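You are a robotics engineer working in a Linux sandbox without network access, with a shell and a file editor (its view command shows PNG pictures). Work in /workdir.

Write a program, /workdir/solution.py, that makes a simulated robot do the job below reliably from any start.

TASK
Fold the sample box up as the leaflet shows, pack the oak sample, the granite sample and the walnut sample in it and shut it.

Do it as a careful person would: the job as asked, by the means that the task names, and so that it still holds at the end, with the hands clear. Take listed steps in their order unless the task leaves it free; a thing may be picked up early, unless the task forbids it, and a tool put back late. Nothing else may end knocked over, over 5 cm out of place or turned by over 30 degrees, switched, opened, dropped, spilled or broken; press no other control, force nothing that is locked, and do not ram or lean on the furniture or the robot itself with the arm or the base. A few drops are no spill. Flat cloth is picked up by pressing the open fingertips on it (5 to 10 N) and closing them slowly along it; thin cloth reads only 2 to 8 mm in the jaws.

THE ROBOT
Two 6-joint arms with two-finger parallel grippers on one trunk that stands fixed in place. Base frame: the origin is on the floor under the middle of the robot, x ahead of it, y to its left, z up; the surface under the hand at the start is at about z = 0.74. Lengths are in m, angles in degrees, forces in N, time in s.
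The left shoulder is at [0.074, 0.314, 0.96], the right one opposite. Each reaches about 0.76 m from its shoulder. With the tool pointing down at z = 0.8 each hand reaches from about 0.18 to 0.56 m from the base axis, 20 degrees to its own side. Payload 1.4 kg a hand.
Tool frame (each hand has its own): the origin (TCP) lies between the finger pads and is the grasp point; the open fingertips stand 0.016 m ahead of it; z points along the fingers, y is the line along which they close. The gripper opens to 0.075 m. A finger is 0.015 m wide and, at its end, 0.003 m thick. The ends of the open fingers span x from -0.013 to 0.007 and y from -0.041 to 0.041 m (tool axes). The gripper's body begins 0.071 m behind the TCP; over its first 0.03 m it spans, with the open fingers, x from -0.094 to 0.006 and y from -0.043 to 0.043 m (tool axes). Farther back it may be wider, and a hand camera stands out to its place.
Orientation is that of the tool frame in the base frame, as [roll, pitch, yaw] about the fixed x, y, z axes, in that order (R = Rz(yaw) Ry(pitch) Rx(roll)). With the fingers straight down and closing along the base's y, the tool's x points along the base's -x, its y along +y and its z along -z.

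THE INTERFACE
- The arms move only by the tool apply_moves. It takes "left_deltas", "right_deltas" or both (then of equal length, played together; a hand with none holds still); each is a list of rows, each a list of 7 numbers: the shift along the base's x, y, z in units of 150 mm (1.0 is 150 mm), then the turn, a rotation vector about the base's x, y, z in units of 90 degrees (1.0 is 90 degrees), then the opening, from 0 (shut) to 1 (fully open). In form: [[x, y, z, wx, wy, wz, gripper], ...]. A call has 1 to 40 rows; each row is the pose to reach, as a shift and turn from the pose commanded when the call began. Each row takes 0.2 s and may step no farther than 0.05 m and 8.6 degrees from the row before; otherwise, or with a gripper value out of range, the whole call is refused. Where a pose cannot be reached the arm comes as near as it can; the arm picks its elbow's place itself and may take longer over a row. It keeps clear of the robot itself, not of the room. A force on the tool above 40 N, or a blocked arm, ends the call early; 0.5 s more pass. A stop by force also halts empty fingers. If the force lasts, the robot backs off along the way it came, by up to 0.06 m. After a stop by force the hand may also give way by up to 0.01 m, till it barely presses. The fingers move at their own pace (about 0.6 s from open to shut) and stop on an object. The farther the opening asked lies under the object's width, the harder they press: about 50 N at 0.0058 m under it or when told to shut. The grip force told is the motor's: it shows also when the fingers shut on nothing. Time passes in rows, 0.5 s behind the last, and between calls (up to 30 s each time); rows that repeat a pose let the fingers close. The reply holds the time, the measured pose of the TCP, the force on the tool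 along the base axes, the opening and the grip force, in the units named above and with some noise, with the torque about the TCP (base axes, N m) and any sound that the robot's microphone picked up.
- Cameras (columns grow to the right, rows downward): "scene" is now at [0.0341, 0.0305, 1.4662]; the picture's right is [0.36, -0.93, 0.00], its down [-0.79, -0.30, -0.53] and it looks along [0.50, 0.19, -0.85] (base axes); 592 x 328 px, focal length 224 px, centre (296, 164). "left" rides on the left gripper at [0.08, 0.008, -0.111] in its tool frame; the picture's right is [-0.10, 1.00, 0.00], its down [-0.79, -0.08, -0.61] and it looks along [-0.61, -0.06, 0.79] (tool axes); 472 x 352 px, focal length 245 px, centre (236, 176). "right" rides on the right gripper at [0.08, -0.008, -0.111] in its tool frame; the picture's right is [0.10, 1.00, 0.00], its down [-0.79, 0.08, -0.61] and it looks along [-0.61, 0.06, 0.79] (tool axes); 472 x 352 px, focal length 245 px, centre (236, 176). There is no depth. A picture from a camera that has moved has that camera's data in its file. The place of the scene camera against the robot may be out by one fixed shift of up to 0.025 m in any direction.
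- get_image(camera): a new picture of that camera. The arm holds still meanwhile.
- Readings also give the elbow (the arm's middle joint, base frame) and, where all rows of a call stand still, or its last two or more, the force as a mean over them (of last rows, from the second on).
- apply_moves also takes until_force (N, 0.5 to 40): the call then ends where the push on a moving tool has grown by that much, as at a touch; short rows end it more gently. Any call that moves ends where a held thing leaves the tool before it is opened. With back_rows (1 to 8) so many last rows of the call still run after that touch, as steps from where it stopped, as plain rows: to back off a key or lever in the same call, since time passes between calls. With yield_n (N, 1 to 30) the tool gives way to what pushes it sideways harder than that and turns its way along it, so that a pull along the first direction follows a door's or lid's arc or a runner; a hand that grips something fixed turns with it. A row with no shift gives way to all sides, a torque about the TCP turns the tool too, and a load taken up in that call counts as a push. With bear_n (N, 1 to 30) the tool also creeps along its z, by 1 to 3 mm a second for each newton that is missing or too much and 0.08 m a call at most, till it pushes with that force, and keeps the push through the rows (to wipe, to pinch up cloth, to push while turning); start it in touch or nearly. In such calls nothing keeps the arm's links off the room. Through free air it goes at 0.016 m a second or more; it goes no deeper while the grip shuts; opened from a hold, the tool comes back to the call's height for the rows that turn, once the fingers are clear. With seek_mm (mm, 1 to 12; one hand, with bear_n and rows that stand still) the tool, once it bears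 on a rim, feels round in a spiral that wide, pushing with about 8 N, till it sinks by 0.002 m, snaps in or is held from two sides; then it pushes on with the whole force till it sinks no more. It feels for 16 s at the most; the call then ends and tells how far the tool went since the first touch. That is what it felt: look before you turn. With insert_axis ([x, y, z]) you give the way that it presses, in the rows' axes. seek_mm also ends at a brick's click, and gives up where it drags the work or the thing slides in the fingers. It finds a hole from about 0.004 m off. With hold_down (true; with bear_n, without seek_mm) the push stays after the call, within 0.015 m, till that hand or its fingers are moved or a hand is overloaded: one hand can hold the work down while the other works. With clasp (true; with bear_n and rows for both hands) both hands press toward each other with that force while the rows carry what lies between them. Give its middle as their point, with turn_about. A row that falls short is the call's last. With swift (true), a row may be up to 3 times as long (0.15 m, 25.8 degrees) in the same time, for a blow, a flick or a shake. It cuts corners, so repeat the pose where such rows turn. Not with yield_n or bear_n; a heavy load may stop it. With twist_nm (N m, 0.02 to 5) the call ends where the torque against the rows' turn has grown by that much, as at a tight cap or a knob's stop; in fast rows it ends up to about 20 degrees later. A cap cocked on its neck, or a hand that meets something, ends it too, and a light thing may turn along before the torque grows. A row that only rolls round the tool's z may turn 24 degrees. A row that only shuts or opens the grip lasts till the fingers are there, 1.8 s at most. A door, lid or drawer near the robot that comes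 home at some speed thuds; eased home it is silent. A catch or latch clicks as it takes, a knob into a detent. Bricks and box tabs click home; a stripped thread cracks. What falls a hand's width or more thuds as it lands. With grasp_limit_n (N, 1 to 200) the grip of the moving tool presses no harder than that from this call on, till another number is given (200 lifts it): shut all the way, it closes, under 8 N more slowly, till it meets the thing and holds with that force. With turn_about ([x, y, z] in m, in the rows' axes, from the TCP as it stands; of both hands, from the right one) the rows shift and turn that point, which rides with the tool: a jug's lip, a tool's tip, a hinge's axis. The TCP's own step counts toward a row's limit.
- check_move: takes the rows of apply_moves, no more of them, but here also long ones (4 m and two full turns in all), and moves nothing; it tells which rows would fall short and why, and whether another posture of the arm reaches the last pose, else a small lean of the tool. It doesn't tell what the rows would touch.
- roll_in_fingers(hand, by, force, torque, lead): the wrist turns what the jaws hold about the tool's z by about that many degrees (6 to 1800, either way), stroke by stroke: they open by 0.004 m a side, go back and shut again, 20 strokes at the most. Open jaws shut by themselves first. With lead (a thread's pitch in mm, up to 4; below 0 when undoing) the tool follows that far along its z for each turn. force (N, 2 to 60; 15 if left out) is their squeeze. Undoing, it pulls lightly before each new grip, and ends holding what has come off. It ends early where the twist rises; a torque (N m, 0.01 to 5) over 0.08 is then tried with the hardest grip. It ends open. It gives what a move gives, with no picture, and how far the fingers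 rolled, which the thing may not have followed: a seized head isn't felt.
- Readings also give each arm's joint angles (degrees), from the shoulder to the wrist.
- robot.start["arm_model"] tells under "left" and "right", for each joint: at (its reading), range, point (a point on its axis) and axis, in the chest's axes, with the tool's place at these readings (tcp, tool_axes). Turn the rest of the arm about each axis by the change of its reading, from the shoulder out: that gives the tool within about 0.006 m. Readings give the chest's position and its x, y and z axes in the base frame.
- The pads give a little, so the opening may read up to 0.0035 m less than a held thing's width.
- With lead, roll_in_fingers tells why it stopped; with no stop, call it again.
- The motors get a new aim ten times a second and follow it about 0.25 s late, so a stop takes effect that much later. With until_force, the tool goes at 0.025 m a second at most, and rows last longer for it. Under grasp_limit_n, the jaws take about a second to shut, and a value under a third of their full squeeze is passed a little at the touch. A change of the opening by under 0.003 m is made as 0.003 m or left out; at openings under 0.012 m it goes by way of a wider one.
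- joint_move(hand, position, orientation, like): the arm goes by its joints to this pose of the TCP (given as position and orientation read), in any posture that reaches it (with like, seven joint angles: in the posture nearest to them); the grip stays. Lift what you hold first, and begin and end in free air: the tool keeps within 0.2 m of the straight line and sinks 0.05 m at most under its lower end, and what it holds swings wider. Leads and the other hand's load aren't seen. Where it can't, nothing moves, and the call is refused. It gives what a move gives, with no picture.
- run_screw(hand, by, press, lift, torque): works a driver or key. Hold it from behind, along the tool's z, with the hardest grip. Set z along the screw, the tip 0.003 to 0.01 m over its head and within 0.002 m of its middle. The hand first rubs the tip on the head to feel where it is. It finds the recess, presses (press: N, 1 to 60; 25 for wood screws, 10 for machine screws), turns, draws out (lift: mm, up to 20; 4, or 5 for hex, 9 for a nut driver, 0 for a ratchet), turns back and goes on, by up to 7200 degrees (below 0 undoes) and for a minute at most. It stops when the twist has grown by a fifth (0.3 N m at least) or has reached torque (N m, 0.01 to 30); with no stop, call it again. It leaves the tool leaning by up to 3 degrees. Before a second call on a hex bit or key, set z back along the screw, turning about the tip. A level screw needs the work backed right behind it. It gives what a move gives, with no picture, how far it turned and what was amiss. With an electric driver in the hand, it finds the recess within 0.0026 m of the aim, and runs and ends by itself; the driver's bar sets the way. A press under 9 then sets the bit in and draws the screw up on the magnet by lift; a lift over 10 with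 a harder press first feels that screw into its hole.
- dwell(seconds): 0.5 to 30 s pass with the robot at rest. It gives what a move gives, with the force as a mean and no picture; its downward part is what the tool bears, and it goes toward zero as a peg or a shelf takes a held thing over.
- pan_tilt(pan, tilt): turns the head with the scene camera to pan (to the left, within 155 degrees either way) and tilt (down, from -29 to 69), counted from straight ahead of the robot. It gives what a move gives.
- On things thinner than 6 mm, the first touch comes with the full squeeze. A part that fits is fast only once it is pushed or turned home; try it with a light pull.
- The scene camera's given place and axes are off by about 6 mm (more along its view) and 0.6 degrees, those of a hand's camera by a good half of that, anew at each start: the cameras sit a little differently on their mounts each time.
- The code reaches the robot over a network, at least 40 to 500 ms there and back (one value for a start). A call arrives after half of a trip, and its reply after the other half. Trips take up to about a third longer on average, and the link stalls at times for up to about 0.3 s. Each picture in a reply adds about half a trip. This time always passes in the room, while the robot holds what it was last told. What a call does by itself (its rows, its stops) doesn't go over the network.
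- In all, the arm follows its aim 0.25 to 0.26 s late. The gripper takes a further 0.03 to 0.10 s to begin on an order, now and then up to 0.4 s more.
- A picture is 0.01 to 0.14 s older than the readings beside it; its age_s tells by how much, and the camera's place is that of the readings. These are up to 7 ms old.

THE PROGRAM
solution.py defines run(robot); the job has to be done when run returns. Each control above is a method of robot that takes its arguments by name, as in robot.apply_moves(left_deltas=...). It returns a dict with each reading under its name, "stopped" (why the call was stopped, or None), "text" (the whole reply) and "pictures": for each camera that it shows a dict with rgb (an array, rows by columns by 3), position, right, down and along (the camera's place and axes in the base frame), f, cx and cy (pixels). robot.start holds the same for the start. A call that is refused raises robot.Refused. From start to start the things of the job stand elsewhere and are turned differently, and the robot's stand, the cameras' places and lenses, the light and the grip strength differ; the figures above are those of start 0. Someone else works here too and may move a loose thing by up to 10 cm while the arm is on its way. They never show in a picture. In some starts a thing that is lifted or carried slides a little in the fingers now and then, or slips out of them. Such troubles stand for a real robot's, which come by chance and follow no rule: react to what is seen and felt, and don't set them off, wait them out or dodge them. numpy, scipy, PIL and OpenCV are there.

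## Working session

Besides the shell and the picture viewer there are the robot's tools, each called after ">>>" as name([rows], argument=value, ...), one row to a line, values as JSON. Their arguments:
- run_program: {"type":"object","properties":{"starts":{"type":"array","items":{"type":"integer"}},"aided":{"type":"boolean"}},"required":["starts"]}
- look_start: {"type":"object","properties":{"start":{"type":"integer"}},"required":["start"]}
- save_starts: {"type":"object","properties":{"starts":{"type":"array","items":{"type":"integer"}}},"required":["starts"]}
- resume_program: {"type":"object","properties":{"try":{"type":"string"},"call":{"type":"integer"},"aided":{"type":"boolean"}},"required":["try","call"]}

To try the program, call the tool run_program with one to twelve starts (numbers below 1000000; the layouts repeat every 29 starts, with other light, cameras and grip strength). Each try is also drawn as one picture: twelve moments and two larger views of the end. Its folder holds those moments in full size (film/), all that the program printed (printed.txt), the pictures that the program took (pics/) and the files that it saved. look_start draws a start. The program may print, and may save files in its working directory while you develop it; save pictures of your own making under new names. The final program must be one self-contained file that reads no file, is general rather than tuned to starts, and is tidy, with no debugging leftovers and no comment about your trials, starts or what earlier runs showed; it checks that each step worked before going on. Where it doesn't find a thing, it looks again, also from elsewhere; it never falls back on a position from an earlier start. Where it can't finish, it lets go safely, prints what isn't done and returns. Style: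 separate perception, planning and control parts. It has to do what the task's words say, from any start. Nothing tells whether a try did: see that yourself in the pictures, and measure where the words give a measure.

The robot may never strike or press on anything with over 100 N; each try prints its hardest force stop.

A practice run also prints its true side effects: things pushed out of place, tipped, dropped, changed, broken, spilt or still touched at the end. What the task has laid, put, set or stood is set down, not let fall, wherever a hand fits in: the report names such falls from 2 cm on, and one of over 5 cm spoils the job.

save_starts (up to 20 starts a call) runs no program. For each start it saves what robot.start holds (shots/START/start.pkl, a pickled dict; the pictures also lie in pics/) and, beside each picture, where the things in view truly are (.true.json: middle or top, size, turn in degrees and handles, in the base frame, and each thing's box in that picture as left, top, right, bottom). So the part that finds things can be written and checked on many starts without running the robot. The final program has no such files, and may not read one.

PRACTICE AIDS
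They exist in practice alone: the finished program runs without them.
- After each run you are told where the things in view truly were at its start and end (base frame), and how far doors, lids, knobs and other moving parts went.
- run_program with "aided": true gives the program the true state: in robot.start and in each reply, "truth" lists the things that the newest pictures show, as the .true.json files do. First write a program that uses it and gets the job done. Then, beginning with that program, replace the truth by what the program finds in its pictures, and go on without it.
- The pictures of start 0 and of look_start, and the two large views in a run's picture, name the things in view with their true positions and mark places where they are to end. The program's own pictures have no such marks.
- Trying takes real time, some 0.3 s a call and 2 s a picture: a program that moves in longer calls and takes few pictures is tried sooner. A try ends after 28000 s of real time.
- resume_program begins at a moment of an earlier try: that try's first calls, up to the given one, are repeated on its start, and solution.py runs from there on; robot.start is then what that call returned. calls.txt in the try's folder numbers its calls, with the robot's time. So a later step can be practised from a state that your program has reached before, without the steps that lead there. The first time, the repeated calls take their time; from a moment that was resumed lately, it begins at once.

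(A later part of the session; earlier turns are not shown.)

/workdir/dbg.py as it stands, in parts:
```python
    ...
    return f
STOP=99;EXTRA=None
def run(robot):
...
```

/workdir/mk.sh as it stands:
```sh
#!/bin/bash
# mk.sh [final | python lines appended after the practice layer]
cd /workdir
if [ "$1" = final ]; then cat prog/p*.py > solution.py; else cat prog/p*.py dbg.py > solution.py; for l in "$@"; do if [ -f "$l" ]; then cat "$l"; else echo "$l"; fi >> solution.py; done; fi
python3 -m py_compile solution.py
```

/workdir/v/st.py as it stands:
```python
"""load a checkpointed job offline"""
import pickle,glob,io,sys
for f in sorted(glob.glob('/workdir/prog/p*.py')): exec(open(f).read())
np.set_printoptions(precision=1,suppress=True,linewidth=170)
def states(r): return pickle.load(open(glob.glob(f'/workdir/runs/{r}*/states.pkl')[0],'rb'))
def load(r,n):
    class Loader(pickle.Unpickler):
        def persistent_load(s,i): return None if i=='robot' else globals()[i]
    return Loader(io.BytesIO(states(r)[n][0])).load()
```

```bash
cd /workdir && echo "Bench.__new__.__defaults__=(0.3,0.5)" >> v/st.py && sed -i 's/^STOP=99;EXTRA=None/Bench.__new__.__defaults__=(0.3,0.5);STOP=99;EXTRA=None/' dbg.py && python3 v/mock.py 2>&1 | tail -22 | cut -c1-150; ./mk.sh "LIMIT=[1500,1500]" exp/x6.py
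```

```text
packing the oak sample 45.300000000000004 [  0. -57.   3.]
packing the granite sample 86.4 [0. 0. 3.]
packing the walnut sample 127.10000000000001 [-12.  57.   3.]
shutting the lid 169.20000000000002 [-12.  57.   3.]
1.9101076126098633
packing the oak sample 42.300000000000004 [0. 0. 3.]
Traceback (most recent call last):
  File "/workdir/v/mock.py", line 32, in <module>
    QUIET[0]=name[0]=='s';step();print(name,N[1]*.2,job.packed[-1][:3,3]*1000)
                          ~~~~^^
  File "<string>", line 34, in <lambda>
  File "<string>", line 418, in pack
Trouble: the granite sample does not get into the tray
```

>>> run_program(starts=[116,117,118,123,146], aided=true)

```text
start 116: the program ran to its end; ended at 237 s after 117 calls; force stops 2, the hardest at 40 N; side effects: work tee was pushed out of place; sample box right side is still touched; work tee is still touched; picture: runs/085_start116/film.png
truly, at the start (base frame, m): sample box middle [0.408, -0.082, 0.742], turned -97.0 degrees; oak sample middle [0.595, 0.387, 0.76], turned 175.0 degrees; sample box inside top [0.409, -0.083, 0.744], turned -97.0 degrees; granite sample middle [0.586, 0.281, 0.76], turned 175.0 degrees; walnut sample middle [0.577, 0.175, 0.759], turned 175.0 degrees; sample box wall top middle [0.28, -0.066, 0.742], turned to -0.0 degrees (shut 90.0, open 0.0); sample box inner wall middle [0.252, -0.062, 0.743], turned to -0.0 degrees (shut 90.0, open 0.0); sample box front wall middle [0.307, -0.069, 0.742], turned to -0.0 degrees (shut 90.0, open 0.0); sample box left front ear middle [0.322, 0.056, 0.744], turned to 1.6 degrees (shut 90.0, open 0.0); orange work t-shirt middle [0.387, 0.223, 0.751], its own corners (two of the hem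, then the upper outer ends) [[0.342, 0.38, 0.749], [0.434, 0.38, 0.75], [0.487, 0.278, 0.75], [0.286, 0.278, 0.75]], the middle of its top edge [0.387, 0.406, 0.742], 28% lying open; sample box right front ear middle [0.29, -0.194, 0.742], turned to -0.0 degrees (shut 90.0, open 0.0); sample box left side middle [0.424, 0.043, 0.743], turned to 0.1 degrees (shut 90.0, open 0.0); sample box right side middle [0.391, -0.207, 0.742], turned to 0.0 degrees (shut 90.0, open 0.0); sample box back wall middle [0.508, -0.095, 0.742], turned to 0.0 degrees (shut 90.0, open 0.0); sample box left back ear middle [0.524, 0.03, 0.743], turned to -0.0 degrees (shut 90.0, open 0.0); sample box right back ear middle [0.491, -0.22, 0.742], turned to 0.0 degrees (shut 90.0, open 0.0)
truly, at the end (base frame, m): sample box middle [0.404, -0.282, 0.744], turned -45.0 degrees; oak sample middle [0.595, 0.387, 0.76], turned 175.0 degrees; sample box inside top [0.405, -0.281, 0.745], turned -45.0 degrees; granite sample middle [0.586, 0.281, 0.76], turned 175.0 degrees; walnut sample middle [0.577, 0.175, 0.759], turned 175.0 degrees; sample box right side middle [0.476, -0.355, 0.767], turned to 88.2 degrees (shut 90.0, open 0.0); sample box right back ear middle [0.547, -0.284, 0.767], turned to 0.0 degrees (shut 90.0, open 0.0); orange work t-shirt middle [0.371, 0.007, 0.753], its own corners (two of the hem, then the upper outer ends) [[0.402, 0.165, 0.747], [0.462, 0.131, 0.76], [0.471, 0.019, 0.75], [0.31, 0.099, 0.746]], the middle of its top edge [0.452, 0.164, 0.742], 26% lying open; sample box back wall middle [0.475, -0.211, 0.744], turned to -0.7 degrees (shut 90.0, open 0.0); sample box right front ear middle [0.404, -0.428, 0.766], turned to -0.0 degrees (shut 90.0, open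 0.0); sample box right lid wing middle [0.627, -0.223, 0.742], turned to 0.6 degrees (shut 90.0, open 0.0); sample box front wall middle [0.332, -0.354, 0.743], turned to 1.0 degrees (shut 90.0, open 0.0); sample box wall top middle [0.312, -0.374, 0.744], turned to -0.0 degrees (shut 90.0, open 0.0); sample box lid middle [0.543, -0.143, 0.743], turned to -0.2 degrees (shut 90.0, open 0.0); sample box inner wall middle [0.293, -0.393, 0.744], turned to -0.0 degrees (shut 90.0, open 0.0); sample box left side middle [0.315, -0.193, 0.746], turned to 2.0 degrees (shut 90.0, open 0.0)
truly, parts that move: sample box wall top turns from 90 (shut) to 0 (open) degrees: -0 at the start, -0.1 to -0 on the way, -0 at the end; sample box inner wall turns from 90 (shut) to 0 (open) degrees: -0 at the start, -0 to -0 on the way, -0 at the end; sample box front wall turns from 90 (shut) to 0 (open) degrees: -0 at the start, -0 to 1 on the way, 1 at the end; sample box left front ear turns from 90 (shut) to 0 (open) degrees: 1.6 at the start, 1 to 1.9 on the way, 1.3 at the end; sample box right front ear turns from 90 (shut) to 0 (open) degrees: -0 at the start, -0 to -0 on the way, -0 at the end; sample box left side turns from 90 (shut) to 0 (open) degrees: 0.1 at the start, 0.1 to 2 on the way, 2 at the end; sample box right side turns from 90 (shut) to 0 (open) degrees: 0 at the start, 0 to 88.9 on the way, 88.2 at the end; sample box back wall turns from 90 (shut) to 0 (open) degrees: 0 at the start, -0.7 to 0 on the way, -0.7 at the end
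[31] says: stopped in row 9 (right hand): the force on the tool passed its limit at 40 N (the readings are from after the stop); the commanded pose is now the measured one
[48] says: stopped in row 10 (right hand): the force on the tool passed its limit at 40 N (the readings are from after the stop); the commanded pose is now the measured one
[107] under [0.3 0.1 0.7] 933s
[118] LATE
1649s

start 117: the program ran to its end; ended at 837 s after 548 calls; force stops 0; side effects: none; picture: runs/085_start117/film.png
truly, at the start (base frame, m): sample box middle [0.466, -0.3, 0.741], turned -102.0 degrees; oak sample middle [0.679, 0.131, 0.758], turned -180.0 degrees; sample box inside top [0.468, -0.301, 0.743], turned -102.0 degrees; granite sample middle [0.68, 0.025, 0.758], turned -180.0 degrees; walnut sample middle [0.68, -0.081, 0.758], turned -180.0 degrees; sample box inner wall middle [0.313, -0.267, 0.741], turned to -0.0 degrees (shut 90.0, open 0.0); sample box wall top middle [0.34, -0.273, 0.741], turned to -0.0 degrees (shut 90.0, open 0.0); sample box front wall middle [0.367, -0.279, 0.741], turned to -0.0 degrees (shut 90.0, open 0.0); sample box left front ear middle [0.392, -0.155, 0.741], turned to -0.0 degrees (shut 90.0, open 0.0); sample box right front ear middle [0.339, -0.402, 0.741], turned to -0.0 degrees (shut 90.0, open 0.0); sample box left side middle [0.493, -0.177, 0.741], turned to 0.0 degrees (shut 90.0, open 0.0); sample box right side middle [0.44, -0.424, 0.741], turned to 0.0 degrees (shut 90.0, open 0.0); sample box back wall middle [0.565, -0.321, 0.741], turned to -0.0 degrees (shut 90.0, open 0.0); sample box left back ear middle [0.591, -0.198, 0.741], turned to 0.0 degrees (shut 90.0, open 0.0); sample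 box right back ear middle [0.538, -0.444, 0.741], turned to 0.0 degrees (shut 90.0, open 0.0); orange work t-shirt middle [0.437, 0.073, 0.751], its own corners (two of the hem, then the upper outer ends) [[0.392, 0.23, 0.749], [0.484, 0.23, 0.75], [0.537, 0.128, 0.75], [0.336, 0.128, 0.75]], the middle of its top edge [0.437, 0.256, 0.742], 28% lying open
truly, at the end (base frame, m): sample box middle [0.466, -0.3, 0.741], turned -102.0 degrees; oak sample middle [0.396, -0.278, 0.753], turned 177.0 degrees; sample box inside top [0.468, -0.301, 0.743], turned -102.0 degrees; granite sample middle [0.34, -0.27, 0.752], turned -177.0 degrees; walnut sample middle [0.279, -0.262, 0.752], turned -178.0 degrees; sample board middle [0.685, 0.022, 0.744], turned 180.0 degrees; orange work t-shirt middle [0.437, 0.073, 0.751], its own corners (two of the hem, then the upper outer ends) [[0.392, 0.23, 0.749], [0.484, 0.23, 0.75], [0.537, 0.128, 0.75], [0.336, 0.128, 0.75]], the middle of its top edge [0.437, 0.256, 0.742], 28% lying open; sample box leaflet middle [0.804, 0.41, 0.875], turned -90.0 degrees; sample box right front ear middle [0.34, -0.402, 0.742], turned to 0.0 degrees (shut 90.0, open 0.0); sample box right side middle [0.44, -0.424, 0.742], turned to 0.0 degrees (shut 90.0, open 0.0); sample box inner wall middle [0.313, -0.267, 0.741], turned to 0.0 degrees (shut 90.0, open 0.0); sample box wall top middle [0.34, -0.273, 0.741], turned to -0.0 degrees (shut 90.0, open 0.0); sample box front wall middle [0.367, -0.279, 0.741], turned to -0.0 degrees (shut 90.0, open 0.0); sample box right back ear middle [0.538, -0.445, 0.742], turned to 0.0 degrees (shut 90.0, open 0.0); sample box left back ear middle [0.591, -0.198, 0.742], turned to 0.0 degrees (shut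 90.0, open 0.0); sample box left side middle [0.493, -0.177, 0.742], turned to 0.0 degrees (shut 90.0, open 0.0)
truly, parts that move: sample box inner wall turns from 90 (shut) to 0 (open) degrees: -0 at the start, -0 to -0 on the way, 0 at the end; sample box wall top turns from 90 (shut) to 0 (open) degrees: -0 at the start, -0 to -0 on the way, -0 at the end; sample box front wall turns from 90 (shut) to 0 (open) degrees: -0 at the start, -0 to -0 on the way, -0 at the end; sample box left front ear turns from 90 (shut) to 0 (open) degrees: -0 at the start, -0 to -0 on the way, 0 at the end; sample box right front ear turns from 90 (shut) to 0 (open) degrees: -0 at the start, -0 to -0 on the way, 0 at the end; sample box left side turns from 90 (shut) to 0 (open) degrees: 0 at the start, 0 to 0 on the way, 0 at the end; sample box right side turns from 90 (shut) to 0 (open) degrees: 0 at the start, 0 to 0 on the way, 0 at the end; sample box back wall turns from 90 (shut) to 0 (open) degrees: -0 at the start, -0 to -0 on the way, -0 at the end
[46] left calibrated True
[83] packed oak
[179] packed granite
[548] TROUBLE the walnut sample does not get into the tray ['pack:2079']
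[548] GAVE UP the walnut sample does not get into the tray
1027s

start 118: the program ran to its end; ended at 829 s after 513 calls; force stops 0; side effects: none; picture: runs/085_start118/film.png
truly, at the start (base frame, m): sample box middle [0.454, -0.297, 0.741], turned -126.0 degrees; oak sample middle [0.657, 0.135, 0.758], turned -178.0 degrees; sample box inside top [0.456, -0.298, 0.743], turned -126.0 degrees; granite sample middle [0.661, 0.029, 0.758], turned -178.0 degrees; walnut sample middle [0.665, -0.077, 0.758], turned -178.0 degrees; sample box inner wall middle [0.328, -0.204, 0.741], turned to -0.0 degrees (shut 90.0, open 0.0); sample box wall top middle [0.35, -0.22, 0.741], turned to -0.0 degrees (shut 90.0, open 0.0); sample box front wall middle [0.373, -0.236, 0.741], turned to -0.0 degrees (shut 90.0, open 0.0); sample box right front ear middle [0.297, -0.337, 0.741], turned to -0.0 degrees (shut 90.0, open 0.0); sample box left front ear middle [0.447, -0.134, 0.741], turned to -0.0 degrees (shut 90.0, open 0.0); sample box right side middle [0.379, -0.398, 0.741], turned to 0.0 degrees (shut 90.0, open 0.0); sample box left side middle [0.529, -0.195, 0.741], turned to 0.0 degrees (shut 90.0, open 0.0); sample box back wall middle [0.536, -0.357, 0.741], turned to -0.0 degrees (shut 90.0, open 0.0); sample box right back ear middle [0.461, -0.458, 0.741], turned to 0.0 degrees (shut 90.0, open 0.0); sample box left back ear middle [0.61, -0.255, 0.741], turned to 0.0 degrees (shut 90.0, open 0.0); orange work t-shirt middle [0.437, 0.073, 0.751], its own corners (two of the hem, then the upper outer ends) [[0.392, 0.23, 0.749], [0.484, 0.23, 0.75], [0.537, 0.128, 0.75], [0.336, 0.128, 0.75]], the middle of its top edge [0.437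, 0.256, 0.742], 28% lying open
truly, at the end (base frame, m): sample box middle [0.454, -0.297, 0.741], turned -126.0 degrees; oak sample middle [0.416, -0.255, 0.753], turned 176.0 degrees; sample box inside top [0.456, -0.298, 0.743], turned -126.0 degrees; granite sample middle [0.355, -0.254, 0.752], turned 178.0 degrees; walnut sample middle [0.284, -0.244, 0.752], turned -178.0 degrees; sample board middle [0.664, 0.031, 0.744], turned -177.0 degrees; orange work t-shirt middle [0.437, 0.073, 0.751], its own corners (two of the hem, then the upper outer ends) [[0.392, 0.23, 0.749], [0.484, 0.23, 0.75], [0.537, 0.128, 0.75], [0.336, 0.128, 0.75]], the middle of its top edge [0.437, 0.256, 0.742], 28% lying open; sample box right front ear middle [0.297, -0.337, 0.742], turned to 0.0 degrees (shut 90.0, open 0.0); sample box right side middle [0.38, -0.398, 0.742], turned to 0.0 degrees (shut 90.0, open 0.0); sample box leaflet middle [0.804, 0.41, 0.875], turned -90.0 degrees; sample box right back ear middle [0.461, -0.458, 0.742], turned to -0.0 degrees (shut 90.0, open 0.0); sample box left front ear middle [0.447, -0.135, 0.742], turned to 0.0 degrees (shut 90.0, open 0.0); sample box front wall middle [0.373, -0.237, 0.741], turned to -0.0 degrees (shut 90.0, open 0.0); sample box wall top middle [0.351, -0.22, 0.741], turned to 0.0 degrees (shut 90.0, open 0.0); sample box inner wall middle [0.328, -0.204, 0.741], turned to 0.0 degrees (shut 90.0, open 0.0); sample box left side middle [0.529, -0.195, 0.742], turned to 0.0 degrees (shut 90.0, open 0.0)
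truly, parts that move: sample box inner wall turns from 90 (shut) to 0 (open) degrees: -0 at the start, -0 to -0 on the way, 0 at the end; sample box wall top turns from 90 (shut) to 0 (open) degrees: -0 at the start, -0 to -0 on the way, 0 at the end; sample box front wall turns from 90 (shut) to 0 (open) degrees: -0 at the start, -0 to -0 on the way, -0 at the end; sample box right front ear turns from 90 (shut) to 0 (open) degrees: -0 at the start, -0 to -0 on the way, 0 at the end; sample box left front ear turns from 90 (shut) to 0 (open) degrees: -0 at the start, -0 to -0 on the way, 0 at the end; sample box right side turns from 90 (shut) to 0 (open) degrees: 0 at the start, 0 to 0 on the way, 0 at the end; sample box left side turns from 90 (shut) to 0 (open) degrees: 0 at the start, 0 to 0 on the way, 0 at the end; sample box back wall turns from 90 (shut) to 0 (open) degrees: -0 at the start, -0 to -0 on the way, -0 at the end
[46] calibration 9 None
[46] left calibrated False
[69] packed oak
[105] packed granite
[513] TROUBLE the walnut sample does not get into the tray ['pack:2079']
[513] GAVE UP the walnut sample does not get into the tray
1038s

start 123: the program ran to its end; ended at 890 s after 596 calls; force stops 0; side effects: none; picture: runs/085_start123/film.png
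truly, at the start (base frame, m): sample box middle [0.418, -0.229, 0.742], turned -114.0 degrees; oak sample middle [0.651, 0.146, 0.758], turned -179.0 degrees; sample box inside top [0.419, -0.23, 0.744], turned -114.0 degrees; granite sample middle [0.654, 0.04, 0.758], turned -179.0 degrees; walnut sample middle [0.656, -0.066, 0.758], turned -179.0 degrees; sample box front wall middle [0.325, -0.189, 0.742], turned to -0.1 degrees (shut 90.0, open 0.0); sample box wall top middle [0.3, -0.177, 0.742], turned to -0.0 degrees (shut 90.0, open 0.0); sample box right front ear middle [0.273, -0.304, 0.742], turned to -0.0 degrees (shut 90.0, open 0.0); sample box inner wall middle [0.275, -0.166, 0.742], turned to -0.0 degrees (shut 90.0, open 0.0); sample box right side middle [0.367, -0.345, 0.742], turned to 0.0 degrees (shut 90.0, open 0.0); sample box left front ear middle [0.375, -0.073, 0.744], turned to 1.0 degrees (shut 90.0, open 0.0); sample box back wall middle [0.511, -0.27, 0.742], turned to 0.0 degrees (shut 90.0, open 0.0); sample box left side middle [0.469, -0.114, 0.743], turned to 0.0 degrees (shut 90.0, open 0.0); sample box right back ear middle [0.459, -0.385, 0.742], turned to 0.1 degrees (shut 90.0, open 0.0); sample box left back ear middle [0.561, -0.155, 0.743], turned to -0.0 degrees (shut 90.0, open 0.0); sample box lid middle [0.598, -0.309, 0.742], turned to 0.0 degrees (shut 90.0, open 0.0)
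truly, at the end (base frame, m): sample box middle [0.418, -0.23, 0.742], turned -114.0 degrees; oak sample middle [0.414, -0.278, 0.753], turned 178.0 degrees; sample box inside top [0.419, -0.23, 0.743], turned -114.0 degrees; granite sample middle [0.356, -0.282, 0.753], turned -180.0 degrees; walnut sample middle [0.302, -0.254, 0.753], turned -179.0 degrees; sample board middle [0.68, 0.027, 0.744], turned -177.0 degrees; orange work t-shirt middle [0.437, 0.073, 0.751], its own corners (two of the hem, then the upper outer ends) [[0.392, 0.23, 0.749], [0.484, 0.23, 0.75], [0.537, 0.128, 0.75], [0.336, 0.128, 0.75]], the middle of its top edge [0.437, 0.256, 0.742], 28% lying open; sample box leaflet middle [0.804, 0.41, 0.875], turned -90.0 degrees; sample box right side middle [0.367, -0.345, 0.741], turned to 0.0 degrees (shut 90.0, open 0.0); sample box right front ear middle [0.273, -0.304, 0.742], turned to 0.0 degrees (shut 90.0, open 0.0); sample box right back ear middle [0.459, -0.385, 0.742], turned to 0.1 degrees (shut 90.0, open 0.0); sample box left side middle [0.469, -0.114, 0.742], turned to 1.8 degrees (shut 90.0, open 0.0); sample box left back ear middle [0.561, -0.155, 0.742], turned to 0.0 degrees (shut 90.0, open 0.0); sample box front wall middle [0.325, -0.189, 0.742], turned to 0.0 degrees (shut 90.0, open 0.0); sample box right lid wing middle [0.555, -0.416, 0.742], turned to 0.1 degrees (shut 90.0, open 0.0); sample box wall top middle [0.3, -0.178, 0.742], turned to -0.0 degrees (shut 90.0, open 0.0)
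truly, parts that move: sample box front wall turns from 90 (shut) to 0 (open) degrees: -0.1 at the start, -0.1 to 0 on the way, 0 at the end; sample box wall top turns from 90 (shut) to 0 (open) degrees: -0 at the start, -0 to -0 on the way, -0 at the end; sample box right front ear turns from 90 (shut) to 0 (open) degrees: -0 at the start, -0 to -0 on the way, 0 at the end; sample box inner wall turns from 90 (shut) to 0 (open) degrees: -0 at the start, -0 to -0 on the way, -0 at the end; sample box right side turns from 90 (shut) to 0 (open) degrees: 0 at the start, 0 to 0.3 on the way, 0 at the end; sample box left front ear turns from 90 (shut) to 0 (open) degrees: 1 at the start, 1 to 1.7 on the way, 1.7 at the end; sample box back wall turns from 90 (shut) to 0 (open) degrees: 0 at the start, 0 to 0 on the way, 0 at the end; sample box left side turns from 90 (shut) to 0 (open) degrees: 0 at the start, 0 to 1.8 on the way, 1.8 at the end
[46] left calibrated True
[69] packed oak
[105] packed granite
[596] TROUBLE the walnut sample does not get into the tray ['pack:2079']
[596] GAVE UP the walnut sample does not get into the tray
1273s

start 146: the program ran to its end; ended at 673 s after 404 calls; force stops 0; side effects: none; picture: runs/085_start146/film.png
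truly, at the start (base frame, m): sample box middle [0.466, -0.3, 0.741], turned -102.0 degrees; oak sample middle [0.679, 0.131, 0.758], turned -180.0 degrees; sample box inside top [0.468, -0.301, 0.743], turned -102.0 degrees; granite sample middle [0.68, 0.025, 0.758], turned -180.0 degrees; walnut sample middle [0.68, -0.081, 0.758], turned -180.0 degrees; sample box inner wall middle [0.313, -0.267, 0.741], turned to -0.0 degrees (shut 90.0, open 0.0); sample box wall top middle [0.34, -0.273, 0.741], turned to -0.0 degrees (shut 90.0, open 0.0); sample box front wall middle [0.367, -0.279, 0.741], turned to -0.0 degrees (shut 90.0, open 0.0); sample box left front ear middle [0.392, -0.155, 0.741], turned to -0.0 degrees (shut 90.0, open 0.0); orange work t-shirt middle [0.437, 0.073, 0.751], its own corners (two of the hem, then the upper outer ends) [[0.392, 0.23, 0.749], [0.484, 0.23, 0.75], [0.537, 0.128, 0.75], [0.336, 0.128, 0.75]], the middle of its top edge [0.437, 0.256, 0.742], 28% lying open; sample box left side middle [0.493, -0.177, 0.741], turned to 0.0 degrees (shut 90.0, open 0.0); sample box right front ear middle [0.339, -0.402, 0.741], turned to -0.0 degrees (shut 90.0, open 0.0); sample box right side middle [0.44, -0.424, 0.741], turned to 0.0 degrees (shut 90.0, open 0.0); sample box back wall middle [0.565, -0.321, 0.741], turned to -0.0 degrees (shut 90.0, open 0.0); sample box left back ear middle [0.591, -0.198, 0.741], turned to 0.0 degrees (shut 90.0, open 0.0); sample box right back ear middle [0.538, -0.444, 0.741], turned to 0.0 degrees (shut 90.0, open 0.0)
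truly, at the end (base frame, m): sample box middle [0.466, -0.3, 0.741], turned -102.0 degrees; oak sample middle [0.39, -0.272, 0.752], turned 179.0 degrees; granite sample middle [0.632, 0.031, 0.765], turned 143.0 degrees; walnut sample middle [0.685, -0.085, 0.758], turned 176.0 degrees; sample board middle [0.692, 0.019, 0.744], turned 176.0 degrees; sample box left back ear middle [0.591, -0.198, 0.741], turned to -0.0 degrees (shut 90.0, open 0.0); sample box left side middle [0.493, -0.177, 0.741], turned to 0.0 degrees (shut 90.0, open 0.0); orange work t-shirt middle [0.437, 0.073, 0.751], its own corners (two of the hem, then the upper outer ends) [[0.392, 0.23, 0.749], [0.484, 0.23, 0.75], [0.537, 0.128, 0.75], [0.336, 0.128, 0.75]], the middle of its top edge [0.437, 0.256, 0.742], 28% lying open; sample box left lid wing middle [0.686, -0.229, 0.741], turned to 0.0 degrees (shut 90.0, open 0.0); sample box left front ear middle [0.392, -0.155, 0.741], turned to 0.0 degrees (shut 90.0, open 0.0); sample box back wall middle [0.565, -0.321, 0.741], turned to -0.0 degrees (shut 90.0, open 0.0); sample box lid middle [0.659, -0.342, 0.741], turned to 0.0 degrees (shut 90.0, open 0.0); sample box front wall middle [0.367, -0.279, 0.741], turned to 0.0 degrees (shut 90.0, open 0.0); sample box wall top middle [0.34, -0.273, 0.741], turned to 0.0 degrees (shut 90.0, open 0.0); sample box inner wall middle [0.313, -0.267, 0.741], turned to 0.0 degrees (shut 90.0, open 0.0)
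truly, parts that move: sample box inner wall turns from 90 (shut) to 0 (open) degrees: -0 at the start, -0 to -0 on the way, 0 at the end; sample box wall top turns from 90 (shut) to 0 (open) degrees: -0 at the start, -0 to -0 on the way, 0 at the end; sample box front wall turns from 90 (shut) to 0 (open) degrees: -0 at the start, -0 to -0 on the way, 0 at the end; sample box left front ear turns from 90 (shut) to 0 (open) degrees: -0 at the start, -0 to -0 on the way, 0 at the end; sample box left side turns from 90 (shut) to 0 (open) degrees: 0 at the start, 0 to 0 on the way, 0 at the end; sample box right front ear turns from 90 (shut) to 0 (open) degrees: -0 at the start, -0 to -0 on the way, 0 at the end; sample box right side turns from 90 (shut) to 0 (open) degrees: 0 at the start, 0 to 0 on the way, -0 at the end; sample box back wall turns from 90 (shut) to 0 (open) degrees: -0 at the start, -0 to -0 on the way, -0 at the end
[46] left calibrated True
[80] packed oak
[404] TROUBLE the granite sample does not get into the tray ['pack:2079']
[404] GAVE UP the granite sample does not get into the tray
810s
```

```bash
cd /workdir; tail -16 runs/085_start116/log.txt | cut -c1-150; tail -14 runs/085_start116/calls.txt | tr '\n' ';'; echo; for s in 146 123; do echo == $s; grep -v "r190" runs/085_start$s/log.txt | awk 'NR>5' | cut -c1-110 | head -44; done
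```

```text
[95]   track 344 0.81 0.3s
[95] look at 0.403 -0.063 -6 off [0.9 1.4] -0.0 t0 S- 30/32
[95] pinch ('side', -1) 30->132 anchor 27
[98]   hover 82 0.87 [ 1.  -1.4 -0.3]
[99]     r tip [  -4 -119   -2] err [-5 -5 -5] [-1  0  0] F [ 1  0 26] w75/75 
[100]     r tip [  -3 -107   -2] err [-4  3 -5] [0 0 0] F [-2 -6 25] w59/59 
[101]     r tip [  -1 -111   71] err [-2 -1 -2] [0 0 0] F [ 1  2 -3] w75/75 
[107]   track 332 0.75 0.5s
[107] look at 0.404 -0.064 -6 off [2.5 0.6] -0.0 t0 S- 64/63
[107] under [0.3 0.1 0.7] 933s
[111]     l tip [-128  184    4] err [-13   5  -4] [1 3 0] F [-2  1 12] w58/60 
[114]   hover 126 0.95 [-0.8 -1.8  0.4]
[115]     r tip [  33 -122   22] err [ 3 -3  0] [0 0 0] F [2 3 0] w50/50 
[116]     r tip [  34 -117   24] err [4 1 2] [1 0 0] F [-1  0  4] w2/0 
[117]     r tip [ 116 -253   25] err [-9  2  2] [ 1  2 -2] F [1 0 2] w2/0 
[118] LATE
104 205.6 s get_image;105 206.0 s check_move;106 209.3 s apply_moves;107 209.5 s get_image;108 213.6 s apply_moves;109 213.8 s check_move;110 217.9 s apply_moves;111 220.4 s apply_moves;112 220.7 s check_move;113 224.2 s apply_moves;114 224.4 s get_image;115 226.2 s apply_moves;116 228.9 s apply_moves;117 236.8 s apply_moves;
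== 146
[27] bench [ 266. -574.  -86.  318.  598.] gauge [13.4 -3.4] head [ -0.4   7.1 -10.2]
[46] calibration 9 [ 0.2 -0.3  0.5  0.5 -0.9 -0.5 21.1  1.  -1.9  0.2 -0.5 -0.1  0.5 -3.2  1.4  0.1 -0.3  0.1]
[46] left calibrated True
[52]   sample oak r30 0.40 at [694.4 127.5   9. ] 0.3s oak off [ 2.  -0.1  0. ] -3
[63]   sample oak r30 0.57 at [696.8 127.2   9. ] 0.2s oak off [ 4.4 -0.4  0. ] -3
[66]   sample wood r20 0.67 at [695.9 129.2  12. ] 0.3s oak off [3.5 1.6 3. ] -1
[67]     l tip [ 424 -341   50] err [ 0  0 -1] [0 0 0] F [1 9 1] w75/75 
[68]     l tip [ 424 -341   14] err [-1  1  1] [0 0 0] F [0 1 2] w75/75 
[69]     l tip [ 399 -349   22] err [-3 -3  4] [-1  0  0] F [ 1 -2 -1] w50/0 
[70]     l tip [ 406 -323   68] err [  0   3 -10] [1 0 0] F [-1 -6 -1] w50/0 
[73]     l tip [ 20 -55  30] err [ 2  2 -4] [ 0 -1  0] F [0 0 2] w50/0 
[74]     l tip [ 20 -54  12] err [ 3  3 -1] [ 0 -1  0] F [3 3 6] w50/0 
[75]     l tip [ 18 -55  14] err [1 2 0] [ 0 -1  0] F [3 2 2] w58/58 
[76]     l tip [ 47 -42 111] err [ 1 -2 -2] [ 0 -1  0] F [-6 -5  1] w58/58 
[80]   sample wood r24 0.58 at [ 403.4 -273.2    3. ] 0.0s oak off [-0.   2.2  0. ] 1
[80] packed oak
[87]   sample stone r30 0.45 at [703.3  17.3   9. ] 0.2s gra off [-1.1 -0.3  0. ] -8
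[138]     l tip [ 301 -348   46] err [0 3 0] [1 0 0] F [ 4 13  2] w0/0 
[139]     l tip [ 301 -348   29] err [0 3 1] [1 0 0] F [ 0 -2  7] w0/0 
[140]     l tip [ 312 -330   28] err [-1 -2  0] [-1  0 -1] F [-2 -5  6] w0/0 
[141]     l tip [ 320 -309   85] err [ 0  0 -3] [0 0 0] F [-2 -6 -1] w0/0 
[147]   sample stone r30 0.53 at [694.8  24.8  15. ] 0.2s gra off [-3.6  3.2  6. ] -3
[150]     l tip [ 307 -339   53] err [-2  1  1] [0 0 0] F [ 4 10  1] w0/0 
[151]     l tip [ 310 -335   29] err [ 0  4 -4] [1 0 0] F [0 0 7] w0/0 
[152]     l tip [ 329 -288    2] err [  8  26 -31] [ 7 -2 -1] F [-2 -5  3] w0/0 
[153]     l tip [ 326 -297   92] err [-1  0 -2] [ 0  0 -1] F [-3 -7  0] w0/0 
[159]   sample stone r30 0.66 at [679.8  25.4   9. ] 0.3s gra off [ 4.4 -0.2  0. ] 0
[162]     l tip [ 309 -325   50] err [-1  1  4] [0 0 0] F [4 9 0] w0/0 
[163]     l tip [ 309 -324   29] err [0 2 1] [0 0 0] F [3 6 8] w0/0 
[164]     l tip [ 326 -279    2] err [  5  22 -25] [ 5 -2 -1] F [-3 -6  2] w0/0 
[165]     l tip [ 327 -284   85] err [-1  0 -3] [ 0  0 -1] F [-3 -6  0] w0/0 
[171]   sample stone r30 0.40 at [655.1  23.6   9. ] 0.3s gra off [ 9.6 -4.   9. ] 22
[224]   sample stone r20 0.01 at [654.2  44.7  24. ] 0.4s gra off [ 8.8 17.2 24. ] 20
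[231]   sample stone r30 0.41 at [656.6  25.8   9. ] 0.2s gra off [11.1 -1.8  9. ] 25
[284]   sample stone r20 -0.15 at [658.9  42.6  24. ] 0.3s gra off [13.5 15.1 24. ] 29
[291]   sample stone r30 0.41 at [656.6  25.8   9. ] 0.2s gra off [11.1 -1.8  9. ] 25
[344]   sample stone r20 -0.22 at [635.2  14.    0. ] 0.4s gra off [-10.2 -13.6   0. ] 31
[351]   sample stone r30 0.41 at [655.   18.5   9. ] 0.2s gra off [ 9.6 -9.1  9. ] 25
[404]   sample stone r20 0.13 at [654.5  39.6  18. ] 0.4s gra off [ 9.1 12.1 18. ] 19
[404] TROUBLE the granite sample does not get into the tray ['pack:2079']
[404] GAVE UP the granite sample does not get into the tray
== 123
[27] bench [ 242. -574.  -86.  294.  570.] gauge [-8.9 -2.4] head [-9.3 18.6  4.8]
[46] calibration 9 [ 0.7 -0.5  1.2 -1.7  0.9 -1.7 -3.4  1.9 -2.5 -0.3 -0.2 -0.2 -0.8 -5.5  1.2 -0.1  0.1  0.3]
[46] left calibrated True
[52]   sample oak r30 0.69 at [646.5 144.    9. ] 0.3s oak off [4.4 0.4 0. ] -1
[55]   sample wood r20 0.67 at [648.5 141.    6. ] 0.3s oak off [ 6.4 -2.6 -3. ] -1
[56]     l tip [ 437 -288   42] err [-4  5 -1] [1 0 0] F [-1 10  1] w74/75 
[57]     l tip [ 438 -291    5] err [-3  3  0] [0 0 0] F [ 0 -1  2] w74/75 
[58]     l tip [ 409 -301   10] err [-3 -2  1] [-1  0  0] F [ 0 -9  0] w49/0 
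[59]     l tip [ 417 -275   60] err [ 0  4 -9] [1 0 0] F [-1 -6 -1] w49/0 
[62]     l tip [  8 -51  27] err [ 3  5 -5] [ 1 -1  0] F [-2 -2  1] w49/0 
[63]     l tip [  5 -51  13] err [1 4 2] [ 1 -1  0] F [8 6 8] w50/0 
[64]     l tip [  1 -55  17] err [-4  0  5] [0 1 0] F [0 0 2] w58/58 
[65]     l tip [ 35 -37 109] err [ 2  1 -3] [1 0 0] F [-11  -8  -1] w58/58 
[69]   sample wood r24 0.60 at [ 403.4 -278.     3. ] 0.0s oak off [0.3 1.4 0. ] -0
[69] packed oak
[76]   sample stone r30 0.47 at [659.6  33.2   9. ] 0.2s gra off [3.5 1.6 0. ] 0
[79]     l tip [ 317 -304   48] err [0 1 2] [0 0 0] F [ 3 10  1] w0/0 
[80]     l tip [ 318 -301   25] err [ 0  4 -3] [1 0 0] F [1 3 8] w0/0 
[81]     l tip [ 330 -280   25] err [ 2  1 -3] [0 0 0] F [-2 -7  4] w0/0 
[82]     l tip [ 335 -262   85] err [ 0  1 -3] [0 0 0] F [-2 -5 -2] w0/0 
[88]   sample stone r30 0.56 at [652.2  37.    9. ] 0.3s gra off [3.  0.4 0. ] -3
[91]   sample stone r20 0.59 at [652.1  38.    9. ] 0.3s gra off [3.  1.4 0. ] -1
[92]     l tip [ 332 -294   47] err [-1  2 -1] [0 0 0] F [3 9 2] w73/75 
[93]     l tip [ 331 -294   10] err [-2  2  0] [0 0 0] F [ 1 -1  2] w73/75 
[94]     l tip [ 307 -308   21] err [-3 -5  7] [-2  1  0] F [-1 -6 -1] w50/0 
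[95]     l tip [ 320 -271   53] err [  3  11 -20] [ 3 -1  0] F [-2 -7 -3] w50/0 
[98]     l tip [13  7 22] err [  7   7 -11] [ 1 -2  0] F [6 5 2] w50/0 
[99]     l tip [ 6  6 16] err [1 6 3] [ 0 -1  0] F [1 1 9] w50/0 
[100]     l tip [ 3  5 18] err [-2  5  5] [0 0 0] F [3 2 3] w58/58 
[101]     l tip [ 36  15 110] err [ 1  0 -3] [0 0 0] F [-7 -4  0] w58/58 
[105]   sample stone r24 0.75 at [ 346.4 -284.     3. ] 0.1s gra off [1.3 1.4 0. ] -0
[105] packed granite
[112]   sample wood r30 0.20 at [671.5 130.    0. ] 0.3s wal off [  8.4 210.4  -9. ] 1
[118]   sample wood r30 0.16 at [721.  300.6   9. ] 0.3s wal off [ 57.9 380.9   0. ] 85
[125]   sample wood r30 0.60 at [678.1 -79.1   0. ] 0.4s wal off [14.9  1.3 -9. ] -2
[128]     r tip [ 167 -323   41] err [-2 -1  4] [0 0 0] F [-4  9  1] w0/0 
[129]     r tip [ 170 -324   27] err [ 1 -2  8] [-1  0  0] F [-1  1 10] w0/0 
[130]     r tip [ 163 -302   27] err [ 3 -5  8] [-2  0  0] F [ 1 -3  6] w0/0 
[131]     r tip [ 152 -278   76] err [-2  0 -3] [0 1 0] F [ 2 -6 -1] w0/0 
[137]   sample wood r30 0.61 at [664. -83.   9.] 0.3s wal off [6.9 0.4 0. ] -2
[140]   sample wood r20 0.68 at [662.  -81.9   9. ] 0.4s wal off [4.9 1.5 0. ] -2
[141]     r tip [ 156 -305   48] err [1 0 2] [0 0 0] F [-2  9  0] w75/75 
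[142]     r tip [ 156 -306   10] err [1 0 2] [0 0 0] F [0 2 2] w75/75 
[143]     r tip [ 180 -316   16] err [ 2 -4  1] [-1 -1  0] F [ 1 -8  0] w50/0 
```

View /workdir/runs/085_start116/film.png

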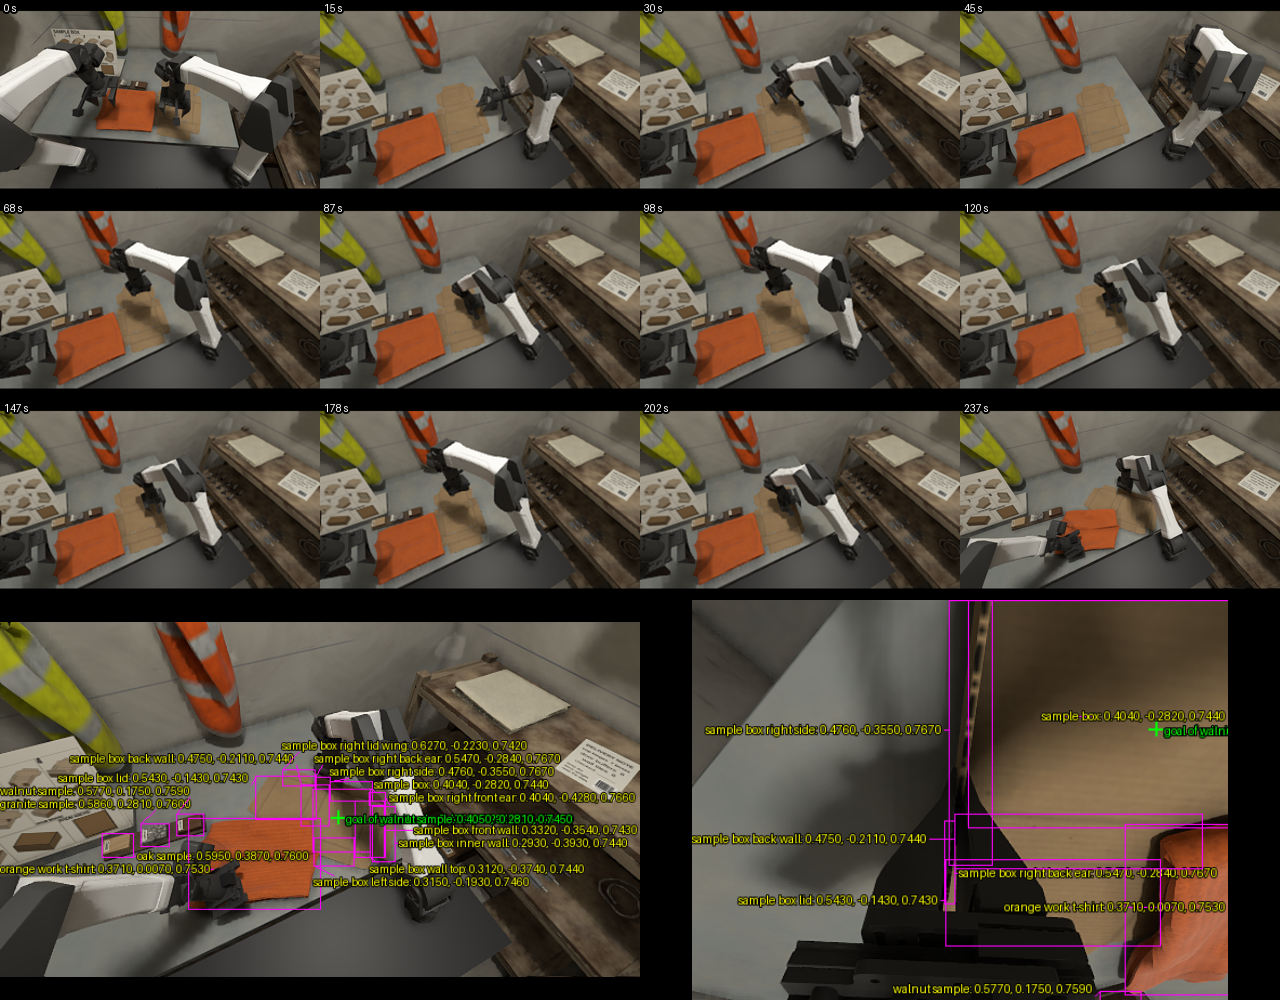

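```bash
cd /workdir; ls; ls runs | tail -30; wc -l prog/*.py dbg.py; cat mk.sh
```

```text
__pycache__
dbg.py
exp
last.sh
mk.sh
mont.py
pics
prog
prog_074
prog_083
resume.pkl
rs.sh
runs
shots
solution.py
src
start0
tab.py
v
076_start17
077_start17
078_start17
079_start17
080_start1
080_start31
080_start40
080_start46
080_start51
080_start63
080_start72
080_start84
080_start87
080_start9
081_start1
081_start46
081_start63
081_start84
081_start9
082_start17
083_start17
084_start116
084_start117
084_start121
084_start125
085_start116
085_start117
085_start118
085_start123
085_start146
   293 prog/p1_geo.py
   395 prog/p2_see.py
   110 prog/p3_samples.py
   592 prog/p4_plan.py
   271 prog/p5_ctl.py
   470 prog/p6_job.py
   153 dbg.py
  2284 total
#!/bin/bash
# mk.sh [final | python lines appended after the practice layer]
cd /workdir
if [ "$1" = final ]; then cat prog/p*.py > solution.py; else cat prog/p*.py dbg.py > solution.py; for l in "$@"; do if [ -f "$l" ]; then cat "$l"; else echo "$l"; fi >> solution.py; done; fi
python3 -m py_compile solution.py
```

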